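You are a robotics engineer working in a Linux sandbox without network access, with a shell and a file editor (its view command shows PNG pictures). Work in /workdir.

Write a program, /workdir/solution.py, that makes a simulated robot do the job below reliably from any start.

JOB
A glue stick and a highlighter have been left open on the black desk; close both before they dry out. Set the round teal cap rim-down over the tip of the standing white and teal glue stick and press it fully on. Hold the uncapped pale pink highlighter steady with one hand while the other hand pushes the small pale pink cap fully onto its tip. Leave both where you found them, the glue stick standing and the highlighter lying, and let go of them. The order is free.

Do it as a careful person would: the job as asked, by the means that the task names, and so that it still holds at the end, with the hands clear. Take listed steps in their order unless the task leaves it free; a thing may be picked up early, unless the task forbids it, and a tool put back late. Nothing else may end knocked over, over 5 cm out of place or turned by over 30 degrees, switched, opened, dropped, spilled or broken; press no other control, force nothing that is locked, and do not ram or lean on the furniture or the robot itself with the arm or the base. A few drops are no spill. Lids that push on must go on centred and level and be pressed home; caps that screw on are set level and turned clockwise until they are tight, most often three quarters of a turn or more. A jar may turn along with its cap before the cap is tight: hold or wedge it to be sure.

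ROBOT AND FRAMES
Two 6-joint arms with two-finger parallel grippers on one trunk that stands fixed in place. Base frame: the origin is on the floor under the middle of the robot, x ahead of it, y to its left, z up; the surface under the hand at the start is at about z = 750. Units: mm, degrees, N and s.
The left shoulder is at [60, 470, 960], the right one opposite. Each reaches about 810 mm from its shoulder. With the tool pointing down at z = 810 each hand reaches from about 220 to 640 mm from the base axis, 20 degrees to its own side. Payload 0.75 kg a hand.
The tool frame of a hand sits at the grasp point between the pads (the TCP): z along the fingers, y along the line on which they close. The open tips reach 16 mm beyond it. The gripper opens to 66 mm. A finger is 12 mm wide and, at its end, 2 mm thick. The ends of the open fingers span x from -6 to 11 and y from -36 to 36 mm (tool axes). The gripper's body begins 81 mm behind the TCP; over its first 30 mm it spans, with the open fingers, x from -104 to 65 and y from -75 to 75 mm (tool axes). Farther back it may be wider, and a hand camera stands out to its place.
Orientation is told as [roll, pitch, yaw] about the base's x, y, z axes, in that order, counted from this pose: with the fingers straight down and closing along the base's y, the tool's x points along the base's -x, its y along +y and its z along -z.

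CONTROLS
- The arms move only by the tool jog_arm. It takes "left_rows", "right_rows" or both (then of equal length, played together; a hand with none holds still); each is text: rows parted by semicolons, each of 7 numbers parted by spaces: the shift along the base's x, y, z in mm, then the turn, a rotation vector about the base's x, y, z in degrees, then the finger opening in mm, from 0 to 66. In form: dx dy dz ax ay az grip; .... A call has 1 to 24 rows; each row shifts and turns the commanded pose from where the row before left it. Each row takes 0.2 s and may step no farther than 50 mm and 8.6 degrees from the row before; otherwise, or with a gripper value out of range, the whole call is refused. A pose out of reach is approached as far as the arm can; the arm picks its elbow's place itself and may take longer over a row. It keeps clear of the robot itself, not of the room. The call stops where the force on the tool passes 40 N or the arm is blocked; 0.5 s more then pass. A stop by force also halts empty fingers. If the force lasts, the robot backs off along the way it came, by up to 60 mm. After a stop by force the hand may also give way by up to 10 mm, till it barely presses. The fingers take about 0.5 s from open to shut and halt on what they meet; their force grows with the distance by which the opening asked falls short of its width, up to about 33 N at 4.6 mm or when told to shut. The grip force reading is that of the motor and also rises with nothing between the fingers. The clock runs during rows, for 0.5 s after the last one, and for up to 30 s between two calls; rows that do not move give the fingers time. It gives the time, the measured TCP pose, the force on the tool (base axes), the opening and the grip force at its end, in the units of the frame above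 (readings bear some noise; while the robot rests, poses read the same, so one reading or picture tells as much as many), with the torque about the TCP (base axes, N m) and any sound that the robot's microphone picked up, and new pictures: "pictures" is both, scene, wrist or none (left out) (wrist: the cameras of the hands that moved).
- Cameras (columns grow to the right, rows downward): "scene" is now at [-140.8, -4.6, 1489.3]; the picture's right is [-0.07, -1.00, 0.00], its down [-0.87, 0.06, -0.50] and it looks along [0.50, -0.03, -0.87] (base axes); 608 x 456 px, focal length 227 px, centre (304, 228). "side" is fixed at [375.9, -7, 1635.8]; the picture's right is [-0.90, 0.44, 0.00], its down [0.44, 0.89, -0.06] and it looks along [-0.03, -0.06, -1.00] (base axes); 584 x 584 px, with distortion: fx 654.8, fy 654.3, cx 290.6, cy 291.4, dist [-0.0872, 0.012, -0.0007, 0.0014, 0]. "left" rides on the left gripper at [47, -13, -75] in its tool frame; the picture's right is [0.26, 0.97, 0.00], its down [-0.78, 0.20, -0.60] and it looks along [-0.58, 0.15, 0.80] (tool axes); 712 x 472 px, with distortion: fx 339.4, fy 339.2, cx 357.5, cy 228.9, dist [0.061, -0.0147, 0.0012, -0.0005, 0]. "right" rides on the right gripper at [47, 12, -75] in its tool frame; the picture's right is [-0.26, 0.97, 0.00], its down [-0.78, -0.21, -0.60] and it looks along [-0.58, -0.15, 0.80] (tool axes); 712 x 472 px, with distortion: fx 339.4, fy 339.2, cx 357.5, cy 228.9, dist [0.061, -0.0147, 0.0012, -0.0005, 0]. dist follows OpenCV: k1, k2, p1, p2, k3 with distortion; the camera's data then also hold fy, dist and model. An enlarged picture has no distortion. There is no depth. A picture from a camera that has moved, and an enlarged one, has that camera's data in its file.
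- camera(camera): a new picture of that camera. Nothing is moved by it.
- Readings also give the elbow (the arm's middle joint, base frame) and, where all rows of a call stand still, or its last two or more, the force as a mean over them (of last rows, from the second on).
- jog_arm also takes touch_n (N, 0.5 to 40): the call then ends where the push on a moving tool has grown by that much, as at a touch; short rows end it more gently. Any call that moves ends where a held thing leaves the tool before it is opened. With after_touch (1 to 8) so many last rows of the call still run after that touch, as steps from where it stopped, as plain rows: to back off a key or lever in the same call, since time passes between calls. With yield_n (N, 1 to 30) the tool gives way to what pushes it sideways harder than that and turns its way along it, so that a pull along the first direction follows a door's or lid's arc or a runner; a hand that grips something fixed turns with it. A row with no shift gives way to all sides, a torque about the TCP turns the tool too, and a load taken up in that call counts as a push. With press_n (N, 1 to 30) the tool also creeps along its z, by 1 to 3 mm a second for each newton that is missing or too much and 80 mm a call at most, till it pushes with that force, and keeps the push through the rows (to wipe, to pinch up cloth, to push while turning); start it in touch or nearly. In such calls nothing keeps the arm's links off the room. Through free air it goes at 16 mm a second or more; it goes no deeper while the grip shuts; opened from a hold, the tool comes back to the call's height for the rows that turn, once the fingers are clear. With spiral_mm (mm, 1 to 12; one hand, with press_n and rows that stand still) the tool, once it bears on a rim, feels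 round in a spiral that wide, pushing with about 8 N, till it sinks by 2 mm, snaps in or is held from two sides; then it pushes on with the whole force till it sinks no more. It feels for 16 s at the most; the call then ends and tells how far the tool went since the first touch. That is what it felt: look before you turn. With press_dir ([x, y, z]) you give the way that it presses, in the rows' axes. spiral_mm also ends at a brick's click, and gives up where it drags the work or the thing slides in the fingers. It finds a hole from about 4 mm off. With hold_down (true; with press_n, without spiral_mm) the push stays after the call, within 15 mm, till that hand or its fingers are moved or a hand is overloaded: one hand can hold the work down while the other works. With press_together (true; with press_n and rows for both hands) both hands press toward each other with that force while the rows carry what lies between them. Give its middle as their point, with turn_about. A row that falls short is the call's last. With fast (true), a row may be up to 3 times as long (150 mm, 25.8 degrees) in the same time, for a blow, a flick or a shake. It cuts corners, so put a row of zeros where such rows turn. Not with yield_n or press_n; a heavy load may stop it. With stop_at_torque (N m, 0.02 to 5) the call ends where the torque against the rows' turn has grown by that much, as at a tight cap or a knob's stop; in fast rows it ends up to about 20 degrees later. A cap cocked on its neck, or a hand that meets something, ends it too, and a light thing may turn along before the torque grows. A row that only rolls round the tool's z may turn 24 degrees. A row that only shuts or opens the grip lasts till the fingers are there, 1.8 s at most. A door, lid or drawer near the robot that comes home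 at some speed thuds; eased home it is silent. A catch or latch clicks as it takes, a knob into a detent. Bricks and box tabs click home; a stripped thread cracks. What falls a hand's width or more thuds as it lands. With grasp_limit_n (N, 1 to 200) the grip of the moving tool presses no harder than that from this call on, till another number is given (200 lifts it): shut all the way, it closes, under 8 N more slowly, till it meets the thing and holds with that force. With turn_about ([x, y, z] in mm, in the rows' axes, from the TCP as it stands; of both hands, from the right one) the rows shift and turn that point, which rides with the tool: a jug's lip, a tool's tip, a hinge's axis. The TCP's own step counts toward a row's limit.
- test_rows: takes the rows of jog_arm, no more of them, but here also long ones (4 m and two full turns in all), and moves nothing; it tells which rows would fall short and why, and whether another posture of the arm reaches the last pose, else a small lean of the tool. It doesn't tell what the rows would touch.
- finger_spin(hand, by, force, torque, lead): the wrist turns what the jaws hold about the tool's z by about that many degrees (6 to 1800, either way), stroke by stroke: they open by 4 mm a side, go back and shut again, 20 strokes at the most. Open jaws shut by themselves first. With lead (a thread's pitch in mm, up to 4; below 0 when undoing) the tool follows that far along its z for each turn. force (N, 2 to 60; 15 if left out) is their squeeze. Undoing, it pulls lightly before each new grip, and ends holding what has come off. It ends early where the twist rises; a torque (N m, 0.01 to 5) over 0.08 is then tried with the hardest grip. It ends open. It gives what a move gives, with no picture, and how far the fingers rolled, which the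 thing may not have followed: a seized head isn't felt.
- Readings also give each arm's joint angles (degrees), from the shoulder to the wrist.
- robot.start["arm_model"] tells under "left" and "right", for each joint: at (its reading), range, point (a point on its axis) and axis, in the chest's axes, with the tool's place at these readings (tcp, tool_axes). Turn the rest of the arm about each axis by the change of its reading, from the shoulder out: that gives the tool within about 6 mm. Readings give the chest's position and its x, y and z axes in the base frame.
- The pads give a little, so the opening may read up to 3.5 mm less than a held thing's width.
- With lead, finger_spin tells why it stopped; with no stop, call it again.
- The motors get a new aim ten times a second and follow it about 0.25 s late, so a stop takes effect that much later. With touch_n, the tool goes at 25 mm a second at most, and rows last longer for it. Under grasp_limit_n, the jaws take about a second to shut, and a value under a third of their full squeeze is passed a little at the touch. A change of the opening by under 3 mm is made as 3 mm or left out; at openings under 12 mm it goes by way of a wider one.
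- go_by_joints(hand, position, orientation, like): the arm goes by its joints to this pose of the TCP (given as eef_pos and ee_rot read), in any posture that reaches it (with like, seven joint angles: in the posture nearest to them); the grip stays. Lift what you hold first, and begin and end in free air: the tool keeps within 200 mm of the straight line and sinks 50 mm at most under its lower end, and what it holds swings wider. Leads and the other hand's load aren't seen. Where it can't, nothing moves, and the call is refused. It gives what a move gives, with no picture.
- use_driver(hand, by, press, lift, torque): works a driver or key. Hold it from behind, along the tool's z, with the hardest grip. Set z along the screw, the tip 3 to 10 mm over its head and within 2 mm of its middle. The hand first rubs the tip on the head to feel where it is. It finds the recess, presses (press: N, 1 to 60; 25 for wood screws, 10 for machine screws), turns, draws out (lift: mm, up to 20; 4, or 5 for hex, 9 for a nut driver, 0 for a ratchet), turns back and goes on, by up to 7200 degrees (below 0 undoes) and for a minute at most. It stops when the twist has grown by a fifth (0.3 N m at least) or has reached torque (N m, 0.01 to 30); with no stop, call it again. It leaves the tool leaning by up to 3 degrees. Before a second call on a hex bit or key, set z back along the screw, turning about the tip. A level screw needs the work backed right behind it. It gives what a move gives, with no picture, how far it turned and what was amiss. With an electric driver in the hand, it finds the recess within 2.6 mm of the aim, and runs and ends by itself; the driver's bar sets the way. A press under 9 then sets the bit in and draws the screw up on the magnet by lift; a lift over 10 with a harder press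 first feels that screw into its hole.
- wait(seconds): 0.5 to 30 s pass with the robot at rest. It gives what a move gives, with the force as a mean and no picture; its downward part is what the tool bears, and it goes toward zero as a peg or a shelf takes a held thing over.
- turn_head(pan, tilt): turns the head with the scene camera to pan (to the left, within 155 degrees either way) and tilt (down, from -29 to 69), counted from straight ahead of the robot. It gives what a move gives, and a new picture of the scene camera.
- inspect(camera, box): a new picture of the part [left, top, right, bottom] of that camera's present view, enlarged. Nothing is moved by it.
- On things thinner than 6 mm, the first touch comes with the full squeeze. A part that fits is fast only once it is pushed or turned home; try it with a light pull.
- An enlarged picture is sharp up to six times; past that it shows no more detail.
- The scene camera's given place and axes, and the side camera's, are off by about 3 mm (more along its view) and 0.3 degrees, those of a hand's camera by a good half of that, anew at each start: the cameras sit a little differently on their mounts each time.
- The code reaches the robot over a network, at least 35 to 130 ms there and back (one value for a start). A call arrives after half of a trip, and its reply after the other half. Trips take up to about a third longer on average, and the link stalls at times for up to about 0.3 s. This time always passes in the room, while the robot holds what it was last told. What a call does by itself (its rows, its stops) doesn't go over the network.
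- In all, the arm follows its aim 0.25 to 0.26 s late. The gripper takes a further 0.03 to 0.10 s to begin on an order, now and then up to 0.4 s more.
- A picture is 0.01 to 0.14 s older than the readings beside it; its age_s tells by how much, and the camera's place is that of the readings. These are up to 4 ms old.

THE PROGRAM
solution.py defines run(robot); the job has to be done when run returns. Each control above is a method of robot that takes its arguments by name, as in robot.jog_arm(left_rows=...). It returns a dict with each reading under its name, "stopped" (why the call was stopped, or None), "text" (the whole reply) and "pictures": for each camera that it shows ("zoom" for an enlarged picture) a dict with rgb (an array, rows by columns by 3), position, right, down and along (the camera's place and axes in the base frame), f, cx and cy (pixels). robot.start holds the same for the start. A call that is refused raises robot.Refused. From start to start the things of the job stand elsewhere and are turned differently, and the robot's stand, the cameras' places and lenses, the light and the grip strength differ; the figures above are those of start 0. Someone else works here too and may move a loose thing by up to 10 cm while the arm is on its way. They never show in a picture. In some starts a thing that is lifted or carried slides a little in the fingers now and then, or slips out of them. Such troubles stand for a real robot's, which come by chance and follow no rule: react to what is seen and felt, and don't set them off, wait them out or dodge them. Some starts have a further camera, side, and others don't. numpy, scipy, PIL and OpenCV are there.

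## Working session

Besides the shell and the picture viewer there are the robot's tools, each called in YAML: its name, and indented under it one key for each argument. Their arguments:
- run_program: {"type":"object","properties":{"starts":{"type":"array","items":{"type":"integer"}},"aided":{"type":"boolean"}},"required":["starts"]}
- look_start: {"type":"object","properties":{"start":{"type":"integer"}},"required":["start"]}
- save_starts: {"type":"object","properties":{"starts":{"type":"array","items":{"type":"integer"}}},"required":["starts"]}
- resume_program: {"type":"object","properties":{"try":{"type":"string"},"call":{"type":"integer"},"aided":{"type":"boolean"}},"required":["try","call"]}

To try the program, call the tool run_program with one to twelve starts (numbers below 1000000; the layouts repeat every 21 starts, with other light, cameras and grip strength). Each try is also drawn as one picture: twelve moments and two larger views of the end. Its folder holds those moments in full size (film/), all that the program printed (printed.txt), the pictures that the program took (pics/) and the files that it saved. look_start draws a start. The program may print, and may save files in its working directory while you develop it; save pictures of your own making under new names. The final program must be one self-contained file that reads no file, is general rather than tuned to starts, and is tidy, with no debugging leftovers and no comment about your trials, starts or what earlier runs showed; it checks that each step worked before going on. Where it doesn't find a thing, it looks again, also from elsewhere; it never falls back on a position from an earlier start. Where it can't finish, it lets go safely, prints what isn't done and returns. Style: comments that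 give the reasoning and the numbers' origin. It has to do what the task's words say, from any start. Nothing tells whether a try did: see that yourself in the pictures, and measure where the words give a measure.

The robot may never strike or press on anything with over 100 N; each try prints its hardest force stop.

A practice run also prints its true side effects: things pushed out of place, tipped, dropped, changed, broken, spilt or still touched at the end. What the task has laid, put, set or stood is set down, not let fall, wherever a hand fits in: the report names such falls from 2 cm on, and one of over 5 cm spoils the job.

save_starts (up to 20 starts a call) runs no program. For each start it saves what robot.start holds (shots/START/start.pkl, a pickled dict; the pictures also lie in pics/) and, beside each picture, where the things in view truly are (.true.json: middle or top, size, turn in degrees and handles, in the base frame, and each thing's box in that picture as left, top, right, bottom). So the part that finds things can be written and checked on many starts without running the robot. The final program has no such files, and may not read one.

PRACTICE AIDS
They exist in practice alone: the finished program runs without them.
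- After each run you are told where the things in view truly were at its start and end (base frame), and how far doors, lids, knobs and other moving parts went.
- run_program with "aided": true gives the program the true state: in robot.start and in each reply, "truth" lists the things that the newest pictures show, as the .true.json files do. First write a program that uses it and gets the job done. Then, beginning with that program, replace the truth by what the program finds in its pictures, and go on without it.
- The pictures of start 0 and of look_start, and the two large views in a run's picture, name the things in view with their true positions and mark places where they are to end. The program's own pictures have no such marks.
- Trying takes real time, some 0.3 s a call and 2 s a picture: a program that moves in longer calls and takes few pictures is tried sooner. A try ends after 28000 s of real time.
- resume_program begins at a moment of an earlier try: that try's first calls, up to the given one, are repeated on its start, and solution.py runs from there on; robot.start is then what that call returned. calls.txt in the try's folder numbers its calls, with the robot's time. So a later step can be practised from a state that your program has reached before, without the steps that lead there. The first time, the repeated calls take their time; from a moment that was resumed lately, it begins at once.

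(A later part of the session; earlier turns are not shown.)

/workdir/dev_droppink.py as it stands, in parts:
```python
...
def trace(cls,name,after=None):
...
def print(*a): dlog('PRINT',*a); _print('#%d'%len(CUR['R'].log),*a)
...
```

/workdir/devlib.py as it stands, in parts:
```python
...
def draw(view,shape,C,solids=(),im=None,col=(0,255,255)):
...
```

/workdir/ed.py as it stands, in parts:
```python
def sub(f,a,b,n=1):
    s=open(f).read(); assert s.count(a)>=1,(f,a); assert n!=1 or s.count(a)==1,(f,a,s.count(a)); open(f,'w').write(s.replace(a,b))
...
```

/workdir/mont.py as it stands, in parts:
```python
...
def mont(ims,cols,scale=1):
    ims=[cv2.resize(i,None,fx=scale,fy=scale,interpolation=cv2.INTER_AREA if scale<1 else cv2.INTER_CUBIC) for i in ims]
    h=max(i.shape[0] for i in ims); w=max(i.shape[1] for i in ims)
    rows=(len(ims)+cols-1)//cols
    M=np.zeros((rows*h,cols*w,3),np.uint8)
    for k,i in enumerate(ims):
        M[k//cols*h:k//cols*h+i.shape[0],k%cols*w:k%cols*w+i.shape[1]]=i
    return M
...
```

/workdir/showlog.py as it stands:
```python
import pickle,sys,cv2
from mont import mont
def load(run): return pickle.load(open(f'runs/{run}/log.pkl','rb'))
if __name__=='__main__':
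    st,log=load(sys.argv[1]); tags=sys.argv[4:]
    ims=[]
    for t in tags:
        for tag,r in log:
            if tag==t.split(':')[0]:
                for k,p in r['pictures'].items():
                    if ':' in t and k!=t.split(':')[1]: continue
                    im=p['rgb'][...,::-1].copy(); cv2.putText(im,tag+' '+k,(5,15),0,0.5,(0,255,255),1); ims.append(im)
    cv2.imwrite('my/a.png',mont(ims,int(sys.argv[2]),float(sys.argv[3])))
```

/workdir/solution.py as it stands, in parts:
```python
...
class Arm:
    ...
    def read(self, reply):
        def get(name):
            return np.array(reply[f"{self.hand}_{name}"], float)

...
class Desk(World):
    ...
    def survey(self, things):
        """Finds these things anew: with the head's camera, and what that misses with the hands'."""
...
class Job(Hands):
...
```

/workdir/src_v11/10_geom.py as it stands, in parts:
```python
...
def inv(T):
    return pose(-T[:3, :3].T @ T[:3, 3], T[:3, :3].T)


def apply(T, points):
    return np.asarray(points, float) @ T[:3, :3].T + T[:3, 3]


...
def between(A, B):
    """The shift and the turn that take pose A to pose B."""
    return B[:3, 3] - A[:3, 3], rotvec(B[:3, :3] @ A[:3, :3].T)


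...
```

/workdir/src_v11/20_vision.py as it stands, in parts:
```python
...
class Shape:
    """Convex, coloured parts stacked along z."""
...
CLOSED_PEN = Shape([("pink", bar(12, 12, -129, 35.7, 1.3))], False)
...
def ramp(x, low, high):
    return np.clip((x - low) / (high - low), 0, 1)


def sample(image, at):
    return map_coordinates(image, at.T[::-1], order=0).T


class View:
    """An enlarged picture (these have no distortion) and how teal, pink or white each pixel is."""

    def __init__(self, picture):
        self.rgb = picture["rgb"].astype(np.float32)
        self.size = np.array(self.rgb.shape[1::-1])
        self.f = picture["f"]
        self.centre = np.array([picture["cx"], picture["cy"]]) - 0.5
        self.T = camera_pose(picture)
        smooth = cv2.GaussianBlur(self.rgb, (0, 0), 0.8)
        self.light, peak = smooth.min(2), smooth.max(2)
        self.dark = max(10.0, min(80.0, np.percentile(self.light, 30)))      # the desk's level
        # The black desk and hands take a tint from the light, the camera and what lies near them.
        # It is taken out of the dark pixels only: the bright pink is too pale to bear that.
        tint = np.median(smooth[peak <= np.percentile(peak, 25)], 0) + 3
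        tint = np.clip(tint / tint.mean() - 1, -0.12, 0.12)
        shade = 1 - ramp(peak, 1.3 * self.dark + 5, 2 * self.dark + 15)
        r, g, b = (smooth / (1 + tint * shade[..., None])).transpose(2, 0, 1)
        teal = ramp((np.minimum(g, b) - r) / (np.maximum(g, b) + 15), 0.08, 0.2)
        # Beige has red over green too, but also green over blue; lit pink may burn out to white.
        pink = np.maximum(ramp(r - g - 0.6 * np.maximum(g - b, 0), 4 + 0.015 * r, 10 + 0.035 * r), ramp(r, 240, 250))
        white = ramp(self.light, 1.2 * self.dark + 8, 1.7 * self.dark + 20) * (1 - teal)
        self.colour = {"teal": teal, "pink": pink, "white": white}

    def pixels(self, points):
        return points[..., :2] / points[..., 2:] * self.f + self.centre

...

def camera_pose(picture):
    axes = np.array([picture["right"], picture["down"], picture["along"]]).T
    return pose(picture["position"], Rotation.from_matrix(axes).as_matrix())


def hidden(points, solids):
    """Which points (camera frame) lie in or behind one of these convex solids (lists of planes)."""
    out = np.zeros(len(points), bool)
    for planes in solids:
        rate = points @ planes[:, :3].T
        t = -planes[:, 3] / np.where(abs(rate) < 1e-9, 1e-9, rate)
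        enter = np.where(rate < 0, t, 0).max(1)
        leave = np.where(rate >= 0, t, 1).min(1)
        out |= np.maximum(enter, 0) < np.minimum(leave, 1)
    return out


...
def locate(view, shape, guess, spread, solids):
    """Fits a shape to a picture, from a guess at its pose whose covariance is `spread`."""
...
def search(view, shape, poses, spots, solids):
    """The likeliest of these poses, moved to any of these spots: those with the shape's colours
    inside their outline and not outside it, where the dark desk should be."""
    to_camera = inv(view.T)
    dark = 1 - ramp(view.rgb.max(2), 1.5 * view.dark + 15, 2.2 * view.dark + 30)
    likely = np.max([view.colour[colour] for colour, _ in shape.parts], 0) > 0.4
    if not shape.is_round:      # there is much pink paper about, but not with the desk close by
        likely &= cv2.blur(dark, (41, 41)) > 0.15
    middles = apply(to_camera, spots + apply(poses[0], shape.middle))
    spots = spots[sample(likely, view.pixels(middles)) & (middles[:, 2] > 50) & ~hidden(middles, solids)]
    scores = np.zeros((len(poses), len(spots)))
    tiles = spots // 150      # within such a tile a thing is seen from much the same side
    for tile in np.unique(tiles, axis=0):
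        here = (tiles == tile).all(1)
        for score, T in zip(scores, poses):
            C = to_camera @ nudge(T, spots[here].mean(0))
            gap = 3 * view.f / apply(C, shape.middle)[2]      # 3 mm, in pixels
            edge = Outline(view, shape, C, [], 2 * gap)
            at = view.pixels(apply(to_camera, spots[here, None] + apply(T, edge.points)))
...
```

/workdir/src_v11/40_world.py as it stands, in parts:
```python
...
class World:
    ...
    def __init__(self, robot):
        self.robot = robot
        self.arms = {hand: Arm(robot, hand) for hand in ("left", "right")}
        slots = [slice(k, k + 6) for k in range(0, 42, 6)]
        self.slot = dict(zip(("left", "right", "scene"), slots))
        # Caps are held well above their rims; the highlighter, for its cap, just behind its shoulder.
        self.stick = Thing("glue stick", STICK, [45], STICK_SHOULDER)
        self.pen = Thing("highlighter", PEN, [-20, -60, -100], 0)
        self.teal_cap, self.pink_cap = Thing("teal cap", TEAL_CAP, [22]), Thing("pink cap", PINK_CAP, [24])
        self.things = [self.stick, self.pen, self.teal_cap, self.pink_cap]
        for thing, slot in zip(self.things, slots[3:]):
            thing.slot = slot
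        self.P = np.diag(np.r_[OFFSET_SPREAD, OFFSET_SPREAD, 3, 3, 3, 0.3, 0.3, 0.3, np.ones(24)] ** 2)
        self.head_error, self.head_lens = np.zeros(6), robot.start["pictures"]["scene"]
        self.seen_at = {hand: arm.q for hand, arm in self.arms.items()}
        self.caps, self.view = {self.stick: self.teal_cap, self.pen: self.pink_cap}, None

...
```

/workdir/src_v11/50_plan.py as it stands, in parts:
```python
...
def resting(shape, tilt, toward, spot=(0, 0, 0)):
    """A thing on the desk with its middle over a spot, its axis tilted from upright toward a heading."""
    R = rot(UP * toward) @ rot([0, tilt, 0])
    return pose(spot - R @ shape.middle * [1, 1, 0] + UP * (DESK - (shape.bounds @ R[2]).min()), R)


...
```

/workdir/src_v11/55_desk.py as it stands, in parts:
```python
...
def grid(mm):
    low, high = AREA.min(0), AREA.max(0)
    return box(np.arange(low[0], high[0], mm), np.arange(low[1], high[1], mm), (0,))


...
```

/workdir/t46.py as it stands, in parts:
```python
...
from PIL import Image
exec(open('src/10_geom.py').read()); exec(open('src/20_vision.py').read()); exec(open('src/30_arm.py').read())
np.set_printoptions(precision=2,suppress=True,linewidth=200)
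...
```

View /workdir/runs/044_start1009/film.png

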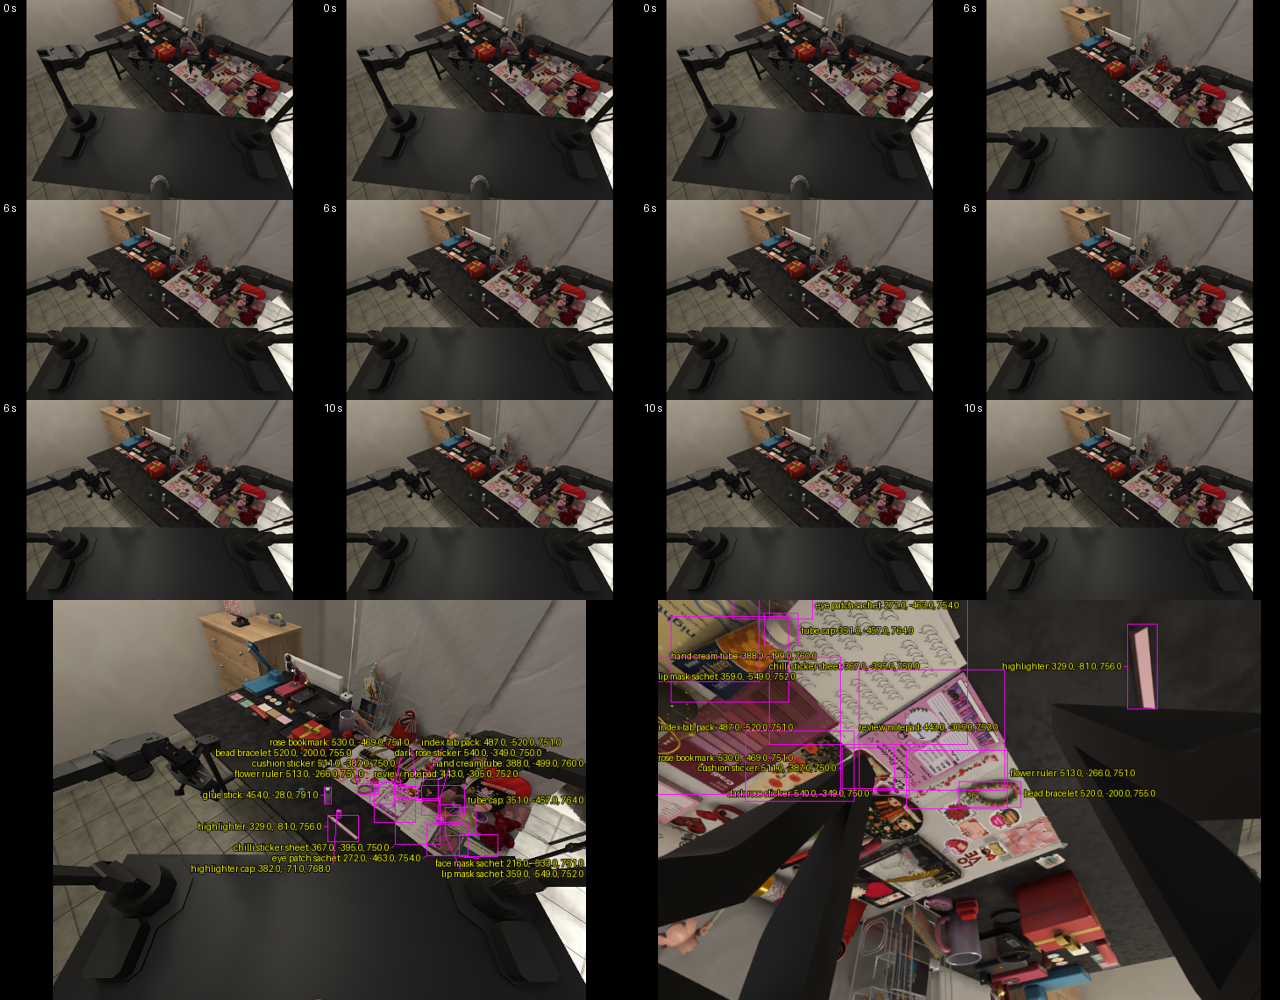

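```bash
cd /workdir && cat > t48.py <<'E'
# replay the recorded pictures of 044_start1009 through the survey and watch the memory
import resource,json,sys,tracemalloc,time
from PIL import Image
exec(open(sys.argv[1] if len(sys.argv)>1 else 'solution.py').read())
import pickle
def rss(): return resource.getrusage(resource.RUSAGE_SELF).ru_maxrss//1024
print('imports',rss(),'MB')
def pic(n):
    p=json.load(open('runs/044_start1009/pics/%s.json'%n)); p['rgb']=np.array(Image.open('runs/044_start1009/pics/%s.png'%n).convert('RGB')); return p
st=pickle.load(open('shots/1/start.pkl','rb'))
class R:
    start=st; q=['006_zoom','007_zoom','008_zoom','009_zoom']
    def turn_head(s,**k): return {'pictures':{'scene':pic('005_scene')}}
    def inspect(s,**k):
        print('inspect',k,'peak',rss(),'MB','%.1fs'%time.process_time())
        if not s.q: raise SystemExit
        return {'pictures':{'zoom':pic(s.q.pop(0))}}
W=Job(R()); W.survey(W.things)
E
OMP_NUM_THREADS=1 python3 t48.py; python3 t48.py
```

```text
imports 86 MB
inspect {'camera': 'scene', 'box': [217, 166, 413, 313]} peak 93 MB 0.4s
inspect {'camera': 'scene', 'box': [262, 184, 363, 260]} peak 131 MB 0.6s
inspect {'camera': 'scene', 'box': [279, 220, 380, 296]} peak 582 MB 3.1s
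inspect {'camera': 'scene', 'box': [279, 220, 380, 296]} peak 582 MB 3.8s
inspect {'camera': 'scene', 'box': [233, 181, 334, 257]} peak 718 MB 5.8s
imports 86 MB
inspect {'camera': 'scene', 'box': [217, 166, 413, 313]} peak 93 MB 0.5s
inspect {'camera': 'scene', 'box': [262, 184, 363, 260]} peak 132 MB 0.9s
inspect {'camera': 'scene', 'box': [279, 220, 380, 296]} peak 583 MB 3.9s
inspect {'camera': 'scene', 'box': [279, 220, 380, 296]} peak 583 MB 4.6s
inspect {'camera': 'scene', 'box': [233, 181, 334, 257]} peak 719 MB 7.5s
```

```bash
cd /workdir && cat > t49.py <<'E'
import tracemalloc,functools,sys
src=open('t48.py').read().replace("W=Job(R()); W.survey(W.things)","")
exec(src)
tracemalloc.start()
def wrap(name):
    f=globals()[name]
    def g(*a,**k):
        tracemalloc.reset_peak(); b=tracemalloc.get_traced_memory()[0]; r=f(*a,**k); c,p=tracemalloc.get_traced_memory()
        if p-b>8e6 or name=='search': print(name,'before %d peak %d after %d MB'%(b/1e6,p/1e6,c/1e6),'rss',rss())
        return r
    globals()[name]=g
for n in ('search','slide','refine'): wrap(n)
W=Job(R()); W.survey(W.things)
E
OMP_NUM_THREADS=1 python3 t49.py
```

```text
imports 87 MB
inspect {'camera': 'scene', 'box': [217, 166, 413, 313]} peak 93 MB 0.4s
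search before 10 peak 34 after 10 MB rss 132
inspect {'camera': 'scene', 'box': [262, 184, 363, 260]} peak 132 MB 0.8s
search before 18 peak 499 after 18 MB rss 585
inspect {'camera': 'scene', 'box': [279, 220, 380, 296]} peak 585 MB 5.4s
inspect {'camera': 'scene', 'box': [279, 220, 380, 296]} peak 585 MB 6.7s
search before 18 peak 608 after 18 MB rss 721
inspect {'camera': 'scene', 'box': [233, 181, 334, 257]} peak 721 MB 8.8s
```

```bash
cd /workdir && python3 - <<'E'
from ed import *
f='src/20_vision.py'
sub(f,'''    out = np.zeros(len(points), bool)
    for planes in solids:
''','''    if len(points) > 1000:      # a round part has some 570 planes: in pieces, to spare memory
        return np.concatenate([hidden(half, solids) for half in np.array_split(points, 2)])
    out = np.zeros(len(points), bool)
    for planes in solids:
''')
sub(f,'''    spots = spots[sample(likely, view.pixels(middles)) & (middles[:, 2] > 50) & ~hidden(middles, solids)]
''','''    coloured = sample(likely, view.pixels(middles)) & (middles[:, 2] > 50)
    spots = spots[coloured][~hidden(middles[coloured], solids)]
''')
E
./build.sh && sed -i "s/if not s.q: raise SystemExit/if not s.q: print([np.round(t.place[:3,3],3) for t in W.things if t.place is not None]); raise SystemExit/" t48.py && OMP_NUM_THREADS=1 python3 t48.py && OMP_NUM_THREADS=1 python3 t48.py runs/044_start1009/solution.py | tail -1
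cat > t50.py <<'E'
# peak memory of every recorded fit of a run, and of the planner
from devlib import *
import tracemalloc,resource
st,log=load(sys.argv[1]); worst=[]
tracemalloc.start()
for k,(tag,r) in enumerate(log,1):
    for f in r.get('fits',[]):
        if f['share']<0.9 and np.trace(f['spread'][:3,:3])>9:
            v=View(list(r['pictures'].values())[0]); sh=Shape(f["shape"],"teal" in [c for c,_ in f["shape"]])
            tracemalloc.reset_peak(); b=tracemalloc.get_traced_memory()[0]
            locate(v,sh,f['guess'],f['spread'],f['solids']); worst.append(((tracemalloc.get_traced_memory()[1]-b)//10**6,k,f['thing']))
print(len(worst),sorted(worst)[-5:])
E
OMP_NUM_THREADS=1 python3 t50.py 043_start99; OMP_NUM_THREADS=1 python3 -c "
import sys,resource; sys.argv=['bench.py','-','4']; exec(open('bench.py').read()); print(resource.getrusage(0).ru_maxrss//1024,'MB')"
```

```text
1650 solution.py
imports 87 MB
inspect {'camera': 'scene', 'box': [217, 166, 413, 313]} peak 93 MB 0.3s
inspect {'camera': 'scene', 'box': [262, 184, 363, 260]} peak 120 MB 0.5s
inspect {'camera': 'scene', 'box': [279, 220, 380, 296]} peak 130 MB 1.8s
inspect {'camera': 'scene', 'box': [279, 220, 380, 296]} peak 136 MB 2.5s
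inspect {'camera': 'scene', 'box': [233, 181, 334, 257]} peak 143 MB 2.8s
[array([447.953, -29.547, 750.01 ]), array([361.677, -43.975, 755.981]), array([481.,  75., 750.])]
[array([447.953, -29.547, 750.01 ]), array([361.677, -43.975, 755.981]), array([481.,  75., 750.])]
8 [(4, 75, 'glue stick'), (4, 92, 'glue stick'), (4, 180, 'highlighter'), (4, 258, 'highlighter'), (5, 232, 'highlighter')]
4  | l:teal@33 on[418 15] e95 r:pink@30 l:pink@33 wait[575 160 820] r:high@98 on[470 -15] e71 | teal 21 let_go high 15 pick pink 15 let_go | top 223 36s 
123 MB
```

```bash
cd /workdir && for s in 1000 1001 1002 1003 1004 1005 1006 1007 1008 1010; do echo $s $(wc -l < runs/044_start$s/calls.txt) $(ls runs/044_start$s/pics | grep -c png) $(ls runs/044_start$s/pics | grep png | tail -6 | tr '\n' ' '); done; tail -14 runs/044_start1002/calls.txt; cat mont.py
```

```text
1000 220 89 229_zoom.png 230_zoom.png 246_scene.png 247_zoom.png 248_zoom.png 249_zoom.png
1001 251 97 259_zoom.png 260_zoom.png 277_scene.png 278_zoom.png 279_zoom.png 280_zoom.png
1002 420 166 437_zoom.png 438_zoom.png 451_scene.png 452_zoom.png 453_zoom.png 454_zoom.png
1003 210 87 218_zoom.png 219_zoom.png 236_scene.png 237_zoom.png 238_zoom.png 239_zoom.png
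1004 324 128 336_zoom.png 337_zoom.png 354_scene.png 355_zoom.png 356_zoom.png 357_zoom.png
1005 226 109 248_zoom.png 249_zoom.png 250_zoom.png 251_zoom.png 252_zoom.png 253_zoom.png
1006 289 116 303_zoom.png 304_zoom.png 319_scene.png 320_zoom.png 321_zoom.png 322_zoom.png
1007 442 171 465_zoom.png 466_zoom.png 480_scene.png 481_zoom.png 482_zoom.png 483_zoom.png
1008 293 117 306_zoom.png 307_zoom.png 321_scene.png 322_zoom.png 323_zoom.png 324_zoom.png
1010 324 130 341_zoom.png 342_zoom.png 358_scene.png 359_zoom.png 360_zoom.png 361_zoom.png
407 403.4 s jog_arm
408 404.2 s jog_arm
409 405.0 s jog_arm
410 405.8 s jog_arm
411 406.5 s jog_arm
412 407.5 s jog_arm
413 409.1 s jog_arm
414 410.1 s jog_arm
415 411.4 s go_by_joints
416 412.8 s go_by_joints
417 413.8 s turn_head
418 413.9 s inspect
419 414.2 s inspect
420 416.1 s inspect
import pickle,sys,numpy as np,cv2
def mont(ims,cols,scale=1):
    ims=[cv2.resize(i,None,fx=scale,fy=scale,interpolation=cv2.INTER_AREA if scale<1 else cv2.INTER_CUBIC) for i in ims]
    h=max(i.shape[0] for i in ims); w=max(i.shape[1] for i in ims)
    rows=(len(ims)+cols-1)//cols
    M=np.zeros((rows*h,cols*w,3),np.uint8)
    for k,i in enumerate(ims):
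        M[k//cols*h:k//cols*h+i.shape[0],k%cols*w:k%cols*w+i.shape[1]]=i
    return M
if __name__=='__main__':
    for cam in ['side','scene']:
        ims=[pickle.load(open(f'shots/{s}/start.pkl','rb'))['pictures'][cam]['rgb'][...,::-1].copy() for s in [1,2,3,6,7,9,12,15,22]]
        cv2.imwrite(f'my/m_{cam}.png',mont(ims,3,0.85))
```

```bash
cd /workdir && cat > ends.py <<'E'
import sys,glob,cv2,numpy as np
from mont import mont
ims=[]
for d in sorted(glob.glob('runs/%s_start*'%sys.argv[1])):
    P=sorted(glob.glob(d+'/pics/*.png'),key=lambda p:int(p.split('/')[-1].split('_')[0]))
    k=max(i for i,p in enumerate(P) if p.endswith('scene.png'))
    for p in (P[k+2],P[-1]):
        im=cv2.imread(p); im=np.ascontiguousarray(im[88:368,164:444]); cv2.putText(im,d.split('start')[1]+' '+p.split('/')[-1][:3],(4,18),0,.6,(0,255,255),2); ims.append(im)
cv2.imwrite('my/a.png',mont(ims,6,0.9))
E
python3 ends.py 044; ls runs/044_start1005/pics | grep png | tail -22 | tr '\n' ' '; tail -22 runs/044_start1005/calls.txt | tr '\n' ';'
```

```text
195_zoom.png 196_zoom.png 199_zoom.png 200_zoom.png 202_zoom.png 204_zoom.png 206_zoom.png 209_zoom.png 211_zoom.png 213_zoom.png 214_zoom.png 228_zoom.png 229_zoom.png 245_scene.png 246_zoom.png 247_zoom.png 248_zoom.png 249_zoom.png 250_zoom.png 251_zoom.png 252_zoom.png 253_zoom.png 205 208.4 s jog_arm;206 209.1 s jog_arm;207 209.9 s jog_arm;208 210.7 s jog_arm;209 211.4 s jog_arm;210 212.2 s jog_arm;211 213.0 s jog_arm;212 213.8 s jog_arm;213 214.7 s jog_arm;214 216.5 s jog_arm;215 217.5 s jog_arm;216 218.7 s go_by_joints;217 220.0 s go_by_joints;218 221.1 s turn_head;219 221.2 s inspect;220 221.4 s inspect;221 223.2 s inspect;222 223.6 s inspect;223 223.9 s inspect;224 224.3 s inspect;225 224.7 s inspect;226 226.0 s inspect;
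```

View /workdir/my/a.png

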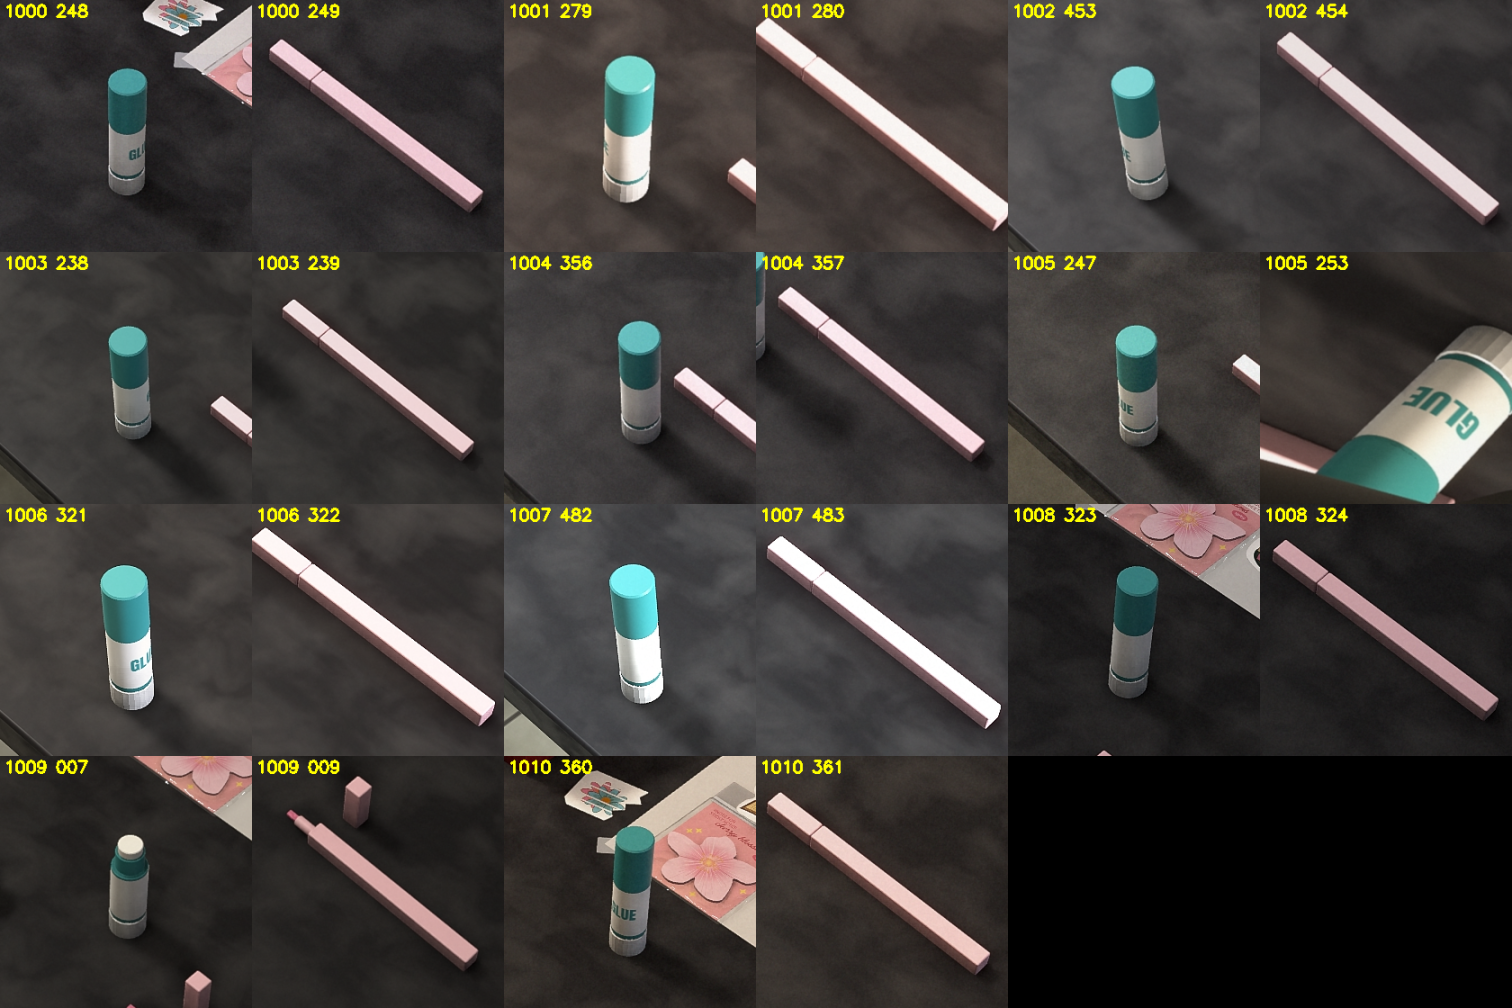

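```bash
cd /workdir && python3 - <<'E'
import cv2
from mont import mont
ims=[]
for n in (246,248,249,250,251,252,253):
    im=cv2.imread('runs/044_start1005/pics/%d_zoom.png'%n); cv2.putText(im,str(n),(4,22),0,.8,(0,255,255),2); ims.append(im)
cv2.imwrite('my/a.png',mont(ims,3,0.7))
E
ls runs/044_start1005/pics | grep png | head -14 | tr '\n' ' '
```

```text
000_left.png 000_right.png 000_scene.png 000_side.png 006_scene.png 007_zoom.png 008_zoom.png 009_zoom.png 010_zoom.png 011_zoom.png 012_zoom.png 014_zoom.png 015_zoom.png 016_zoom.png 
```

View /workdir/my/a.png

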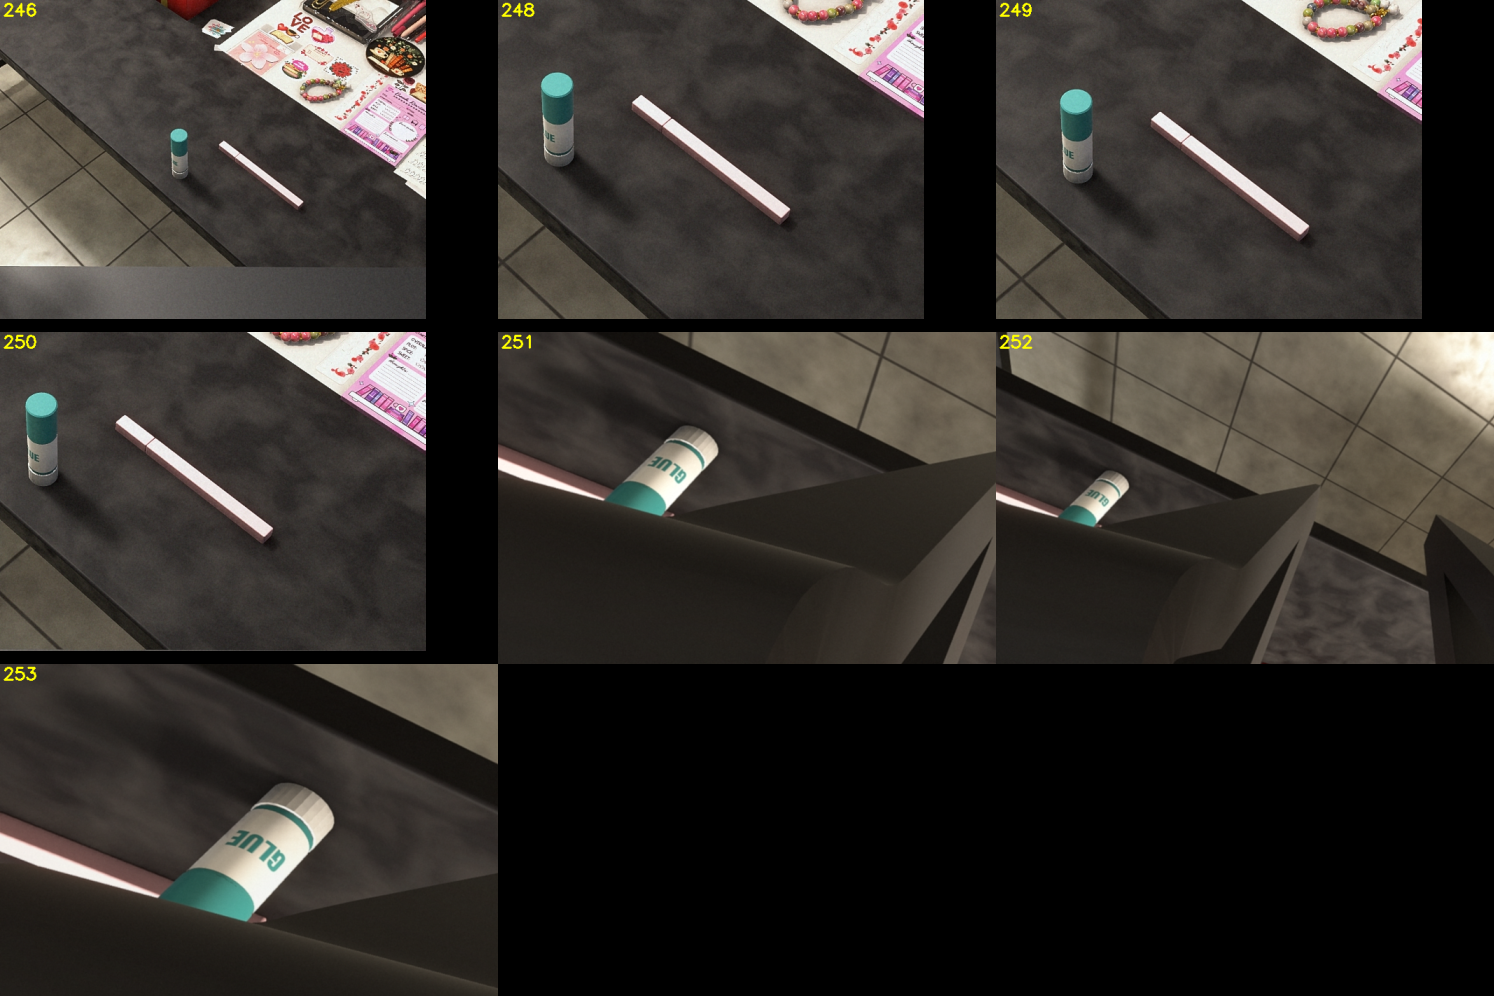

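```bash
cd /workdir && cat > t51.py <<'E'
from devlib import *
import json
from PIL import Image
def pic(d,n):
    p=json.load(open('runs/%s/pics/%s.json'%(d,n))); p['rgb']=np.array(Image.open('runs/%s/pics/%s.png'%(d,n)).convert('RGB')); return p
ims=[]
for n in ('248_zoom','010_zoom','246_zoom'):
    v=View(pic('044_start1005',n))
    print(n,'dark',v.dark)
    if n=='248_zoom':
        for x,y in ((215,153),(260,185),(300,217),(350,254),(395,292),(296,228),(350,268)): print((x,y),cv2.GaussianBlur(v.rgb,(0,0),1.5)[y,x],'pink %.2f'%v.colour['pink'][y-1:y+2,x-1:x+2].mean())
    ims.append(v.rgb[...,::-1].astype(np.uint8)); ims.append(cv2.cvtColor((255*v.colour['pink']).astype(np.uint8),cv2.COLOR_GRAY2BGR))
cv2.imwrite('my/a.png',mont(ims,2,0.8))
E
OMP_NUM_THREADS=1 python3 t51.py; cat evalset.py mkset.py | head -80
```

```text
248_zoom dark 46.66159
(215, 153) [237.71 237.45 237.55] pink 0.00
(260, 185) [239.29 237.95 236.38] pink 0.02
(300, 217) [236.59 231.63 231.29] pink 0.00
(350, 254) [237.26 230.01 229.47] pink 0.01
(395, 292) [237.81 227.16 226.11] pink 0.25
(296, 228) [157.7  129.38 126.75] pink 1.00
(350, 268) [204.76 183.13 180.06] pink 0.82
010_zoom dark 46.231968
246_zoom dark 55.18468
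from devlib import *
import devlib
def variant(name):
    def init(self,picture):
        self.rgb = picture["rgb"].astype(np.float32)
        self.size = np.array(self.rgb.shape[1::-1]); self.f = picture["f"]
        self.centre = np.array([picture["cx"], picture["cy"]]) - 0.5; self.T = camera_pose(picture)
        smooth = cv2.GaussianBlur(self.rgb, (0, 0), 0.8)
        self.light = smooth.min(2); self.dark = max(10.0, min(80.0, np.percentile(self.light, 30)))
        raw=smooth[...,0]
        if name!='old':
            top=smooth.max(2); level=np.percentile(top,{'w3':25,'w4':35,'w5':25,'w6':15}[name]); tint=np.median(smooth[top<=level][::7],0)+3
            tint=np.clip(tint/tint.mean(),0.88,1.12)
            lo,hi=(1.5,2.5) if name!='w5' else (1.3,2.0)
            smooth=smooth/(1+(tint-1)*(1-ramp(top,lo*self.dark+5,hi*self.dark+15))[...,None])
        r,g,b=smooth.transpose(2,0,1)
        teal = ramp((np.minimum(g, b) - r) / (np.maximum(g, b) + 15), 0.08, 0.2)
        pink = np.maximum(ramp(r - g - 0.6 * np.maximum(g - b, 0), 4 + 0.015 * r, 10 + 0.035 * r), ramp(raw, 240, 250))
        if name=='wb2': pink=pink*(0.4+0.6*ramp(r,1.1*self.dark,1.8*self.dark+10))
        white = ramp(self.light, 1.2 * self.dark + 8, 1.7 * self.dark + 20) * (1 - teal)
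        self.colour = {"teal": teal, "pink": pink, "white": white}
    return init
if __name__=='__main__':
    S=pickle.load(open('my/set.pkl','rb'))
    for name in sys.argv[1:]:
        if name!='src': View.__init__=variant(name)
        res=[]
        for run,i,p,fs in S:
            v=View(p)
            for f in fs:
                sh=Shape(f['shape'],'teal' in [c for c,_ in f['shape']]); fit=locate(v,sh,f['guess'],f['spread'],f['solids'])
                res.append((run,i,f['thing'],f['cam'],f['held'],fit.share,np.linalg.norm(apply(fit.C-f['C'],sh.middle)),f['share']))
        pickle.dump(res,open('my/res_%s.pkl'%name,'wb'))
import pickle,glob,numpy as np
out=[]; rng=np.random.default_rng(0)
for d in sorted(sum([glob.glob('runs/%s*'%a) for a in ('022','023','025','027','028','029')],[])):
    st,log=pickle.load(open(d+'/log.pkl','rb')); n=0
    for i,(_,r) in enumerate(log,1):
        fs=[f for f in r.get('fits',[]) if f['ok'] is not None and f['share']>0]
        if not fs: continue
        hard=any(f['share']<0.62 or np.trace(f['spread'][:3,:3])>400 for f in fs) and fs[0]['cam']!='scene'
        if rng.random()<(0.5 if hard else 0.13):
            out.append((d[5:],i,r['pictures']['zoom'],fs)); n+=1
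print(len(out),sum(len(o[3]) for o in out)); pickle.dump(out,open('my/set.pkl','wb'))
```

View /workdir/my/a.png

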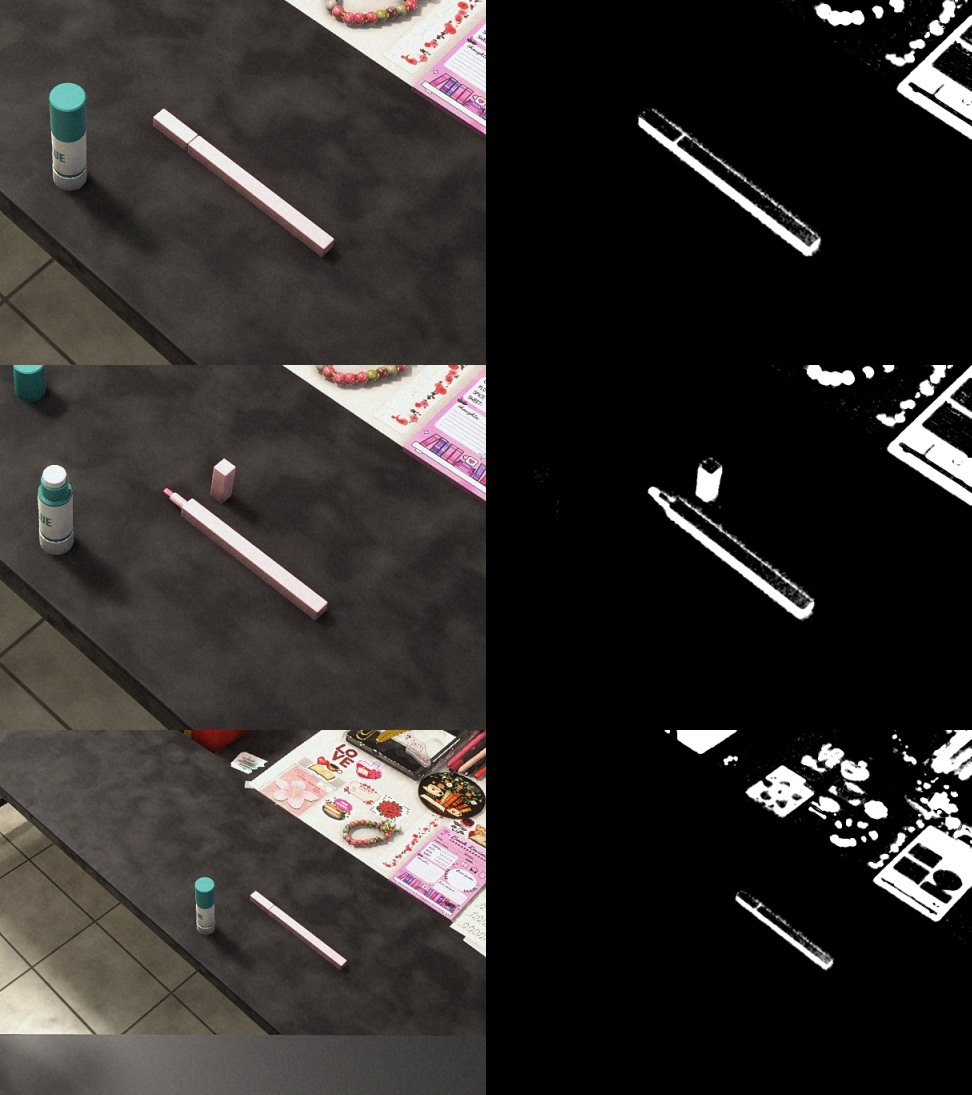

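```bash
cd /workdir && cat > t52.py <<'E'
import glob,cv2,numpy as np,re
seen={}
for d in sorted(glob.glob('runs/*_start*'))+sorted(glob.glob('shots/*')):
    s=int(re.findall(r'\d+',d)[-1])
    if s in seen: continue
    row=[]
    for cam in ('scene','left','right'):
        f=glob.glob(d+'/pics/000_%s.png'%cam)
        if not f: break
        im=cv2.GaussianBlur(cv2.imread(f[0])[...,::-1].astype(np.float32),(0,0),0.8); r=im[...,0]
        row.append((np.percentile(r,99.9),(r>np.percentile(r,99.9)-8).mean()))
    else: seen[s]=row
A=np.array(list(seen.values())); print(len(A))
for k,cam in enumerate(('scene','left','right')):
    sat=A[:,k,1]>0.008
    print(cam,'plateau',np.sort(A[sat,k,0]).round().astype(int).tolist()); print('   none',np.sort(A[~sat,k,0]).round().astype(int).tolist())
print([(s,int(v[0][0])) for s,v in seen.items() if v[0][0]<246 and v[0][1]>0.008])
E
python3 t52.py; ls shots | wc -l; grep -l "search(" t*.py
```

```text
102
scene plateau [220, 221, 233, 234, 239, 240, 240, 241, 245, 245, 246, 247, 248, 248, 249, 250, 251, 251, 254, 255, 255, 255, 255, 255, 255, 255, 255, 255, 255, 255, 255, 255, 255, 255, 255, 255]
   none [164, 177, 181, 183, 189, 193, 196, 197, 198, 204, 205, 206, 206, 206, 209, 214, 217, 222, 222, 225, 226, 226, 226, 228, 228, 228, 229, 230, 230, 230, 231, 231, 232, 232, 233, 234, 235, 235, 235, 237, 237, 238, 239, 239, 240, 241, 243, 245, 245, 246, 247, 248, 248, 249, 250, 250, 252, 253, 254, 254, 254, 254, 254, 255, 255, 255]
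left plateau [255, 255, 255, 255, 255, 255, 255]
   none [179, 188, 201, 206, 210, 212, 215, 216, 217, 217, 218, 218, 219, 223, 224, 224, 225, 225, 225, 225, 225, 225, 226, 228, 229, 229, 230, 234, 234, 235, 235, 236, 236, 236, 237, 237, 237, 238, 238, 239, 239, 239, 239, 240, 240, 243, 244, 245, 246, 247, 247, 247, 247, 247, 247, 248, 249, 249, 251, 251, 251, 252, 252, 253, 253, 253, 253, 253, 253, 253, 254, 254, 254, 254, 254, 254, 254, 254, 254, 254, 254, 254, 254, 254, 254, 254, 255, 255, 255, 255, 255, 255, 255, 255, 255]
right plateau [177, 206, 209, 222, 255, 255, 255, 255, 255, 255, 255, 255, 255, 255]
   none [170, 178, 180, 185, 186, 187, 188, 190, 195, 196, 199, 199, 200, 200, 202, 202, 203, 207, 207, 207, 208, 208, 208, 209, 209, 209, 210, 212, 213, 213, 213, 213, 214, 215, 216, 217, 217, 218, 218, 219, 220, 220, 221, 221, 221, 221, 222, 225, 226, 226, 226, 226, 227, 228, 228, 229, 230, 233, 234, 235, 235, 236, 239, 239, 239, 241, 242, 242, 243, 244, 246, 246, 248, 249, 249, 250, 250, 251, 251, 253, 253, 254, 254, 254, 254, 254, 254, 255]
[(10, 241), (20, 221), (30, 239), (36, 244), (39, 244), (41, 233), (47, 233), (85, 239), (100, 220), (1003, 238)]
40
t15.py
t28.py
t29.py
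t6.py
```

```bash
cd /workdir && cat > t53.py <<'E'
# recorded pink fits under the fixed and the relative burn-out level; also with the picture dimmed after burning out
from devlib import *
import devlib,inspect
src=open('src/20_vision.py').read(); cls=src[src.index('class View:'):src.index('def camera_pose')]
def make(expr):
    g=dict(vars(devlib)); exec(cls.replace('ramp(r, 240, 250)',expr),g); return g['View']
V={'old':make('ramp(r, 240, 250)'),
   'rel':make('ramp(r - np.clip(np.percentile(r, 99.9), 215, 255), -15, -5)'),
   'rel2':make('ramp(r - np.clip(np.percentile(r, 99.9), 215, 255), -20, -10)')}
part=int(sys.argv[1]); rng=np.random.default_rng(part); res=[]
for d in sorted(sum([glob.glob('runs/%s*'%a) for a in ('036','037','038','040','042','043')],[]))[part::2]:
    try: st,log=pickle.load(open(d+'/log.pkl','rb'))
    except Exception: continue
    for i,(_,r) in enumerate(log,1):
        fs=[f for f in r.get('fits',[]) if f['ok'] is not None and f['share']>0 and f['thing'] in('highlighter','pink cap')]
        if not fs or rng.random()>(0.35 if fs[0]['cam']=='scene' or np.trace(fs[0]['spread'][:3,:3])>100 else 0.1): continue
        p=r['pictures']['zoom']; top=np.percentile(cv2.GaussianBlur(p['rgb'][...,0],(0,0),.8),99.9)
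        if top<195: continue
        for dim in (1,0.88) if top>=252 else (1,):
            q=dict(p,rgb=p['rgb']*dim); vs=[c(q) for c in V.values()]
            for f in fs:
                sh=Shape(f['shape'],False); fits=[locate(v,sh,f['guess'],f['spread'],f['solids']) for v in vs]
                res.append((d[5:],i,f['thing'],f['cam'],dim,top,[x.share for x in fits],[np.linalg.norm(apply(x.C-f['C'],sh.middle)) for x in fits]))
pickle.dump(res,open('my/burn%d.pkl'%part,'wb'))
E
(OMP_NUM_THREADS=1 timeout 550 python3 t53.py 0 & OMP_NUM_THREADS=1 timeout 550 python3 t53.py 1; wait); python3 - <<'E'
import pickle,numpy as np
np.set_printoptions(precision=3,suppress=True,linewidth=200)
R=sum((pickle.load(open('/workdir/my/burn%d.pkl'%k,'rb')) for k in (0,1)),[])
for dim in (1,0.88):
  for cam in ('scene','hand'):
    X=[r for r in R if r[4]==dim and (r[3]=='scene')==(cam=='scene')]; S=np.array([r[6] for r in X]); D=np.array([r[7] for r in X])
    print(dim,cam,len(X),'share',S.mean(0),'<.7',(S<.7).sum(0),'<.45',(S<.45).sum(0),'moved>.5',(D>.5).sum(0),'>2',(D>2).sum(0))
for r in R:
    if r[4]==1 and (np.ptp(r[6])>0.06 or max(r[7])>1): print(r[:4],int(r[5]),np.array(r[6]),np.array(r[7]))
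E
```

```text
1 scene 380 share [0.861 0.861 0.861] <.7 [50 50 50] <.45 [29 29 29] moved>.5 [0 1 3] >2 [0 0 2]
1 hand 244 share [0.88 0.88 0.88] <.7 [18 18 18] <.45 [6 6 6] moved>.5 [0 4 7] >2 [0 1 2]
0.88 scene 133 share [0.868 0.944 0.944] <.7 [20  2  2] <.45 [3 2 2] moved>.5 [15  1  0] >2 [4 0 0]
0.88 hand 138 share [0.866 0.888 0.887] <.7 [10  8  8] <.45 [0 0 0] moved>.5 [13  2  2] >2 [6 0 0]
('042_start66', 122, 'highlighter', 'right') 235 [0.87  0.834 0.852] [0.    3.612 3.634]
('038_start65', 325, 'pink cap', 'right') 197 [0.251 0.251 0.236] [0.    1.212 0.784]
('038_start65', 689, 'pink cap', 'scene') 206 [0.773 0.773 0.723] [ 0.     0.    14.558]
('038_start65', 931, 'pink cap', 'scene') 205 [0.82  0.82  0.728] [ 0.    0.   14.49]
('040_start81', 249, 'highlighter', 'right') 243 [0.884 0.828 0.828] [0.    0.086 2.55 ]
```

```bash
cd /workdir && python3 - <<'E'
from ed import *
sub('src/20_vision.py','''        # Beige has red over green too, but also green over blue; lit pink may burn out to white.
        pink = np.maximum(ramp(r - g - 0.6 * np.maximum(g - b, 0), 4 + 0.015 * r, 10 + 0.035 * r), ramp(r, 240, 250))
''','''        # Lit pink may burn out to the camera's white, which lies at 220 to 255 by its gain.
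        burnt = ramp(r - np.clip(np.percentile(r, 99.9), 215, 255), -15, -5)
        # Beige has red over green too, but also green over blue.
        pink = np.maximum(ramp(r - g - 0.6 * np.maximum(g - b, 0), 4 + 0.015 * r, 10 + 0.035 * r), burnt)
''')
E
cat > t54.py <<'E'
from devlib import *
import json
from PIL import Image
def pic(d,n):
    p=json.load(open('runs/%s/pics/%s.json'%(d,n))); p['rgb']=np.array(Image.open('runs/%s/pics/%s.png'%(d,n)).convert('RGB')); return p
v=View(pic('044_start1005','246_zoom')); c=View(pic('044_start1005','248_zoom'))
for T in search(v,CLOSED_PEN,[resting(CLOSED_PEN,90,45+k) for k in range(-90,90,5)],grid(3),[]):
    f=locate(c,CLOSED_PEN,inv(c.T)@T,np.diag([5,5,3,.3,.3,10.])**2,[]); print(apply(T,CLOSED_PEN.middle),'%.2f'%f.share)
st,log=load('042_start66'); r=log[121][1]; v=View(r['pictures']['zoom']); f=[f for f in r['fits'] if f['thing']=='highlighter'][0]; sh=Shape(f['shape'],False)
new=locate(v,sh,f['guess'],f['spread'],f['solids']); print(between(f['C'],new.C),np.sqrt(np.diag(f['cov'])),np.sqrt(np.diag(f['spread'])))
cv2.imwrite('my/a.png',mont([draw(v,sh,f['C'],f['solids']),draw(v,sh,new.C,f['solids'])],2,1))
E
OMP_NUM_THREADS=1 python3 t54.py; SRC=src_v11 OMP_NUM_THREADS=1 python3 t54.py | head -3; OMP_NUM_THREADS=1 python3 t54.py >/dev/null; cat t29.py
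```

```text
[ 373. -114.  756.] 0.98
[394. -96. 756.] 0.97
[ 358. -129.  756.] 0.98
(array([0.06, 0.05, 1.36]), array([-2.13,  1.55,  0.13])) [0.11 0.12 1.87 1.42 2.8  0.52] [ 1.57  5.61  5.76 14.81  3.59  2.88]
[ 373. -111.  756.] 0.65
[ 355. -129.  756.] 0.65
[388. -96. 756.] 0.50
import re,glob,sys,numpy as np
for d in sorted(sum([glob.glob('runs/%s*'%a) for a in sys.argv[1:]],[])):
    L=open(d+'/dev.txt').read().split('\n'); out=[]; on=False
    for i,l in enumerate(L):
        if '> cap_on' in l: on=True; seq=''; press=[]; name=l.split()[-1]; started=False
        if not on: continue
        if 'RIM' in l: started=True
        m=re.match(r'#\d+\s+([lr]) (glue stick|highlighter|teal cap|pink cap)\s+(ok|NO) ([\d.]+)',l)
        if m and m.group(3)=='NO' and started: seq+=m.group(1)+m.group(2)[0]+' '
        if 'push' in l:
            r=[x for x in L[i:i+8] if 'RIM' in x]
            if r: v=np.array(re.search(r'RIM \[(.*?)\]',r[0]).group(1).split(),float); press.append('%.1f/%.1f'%(np.linalg.norm(v[:2]),v[2]))
        if '> let_go' in l or 'PRINT' in l: on=False; print(d[5:],name[:5],'press',' '.join(press),'| NO:',seq[:90])
```

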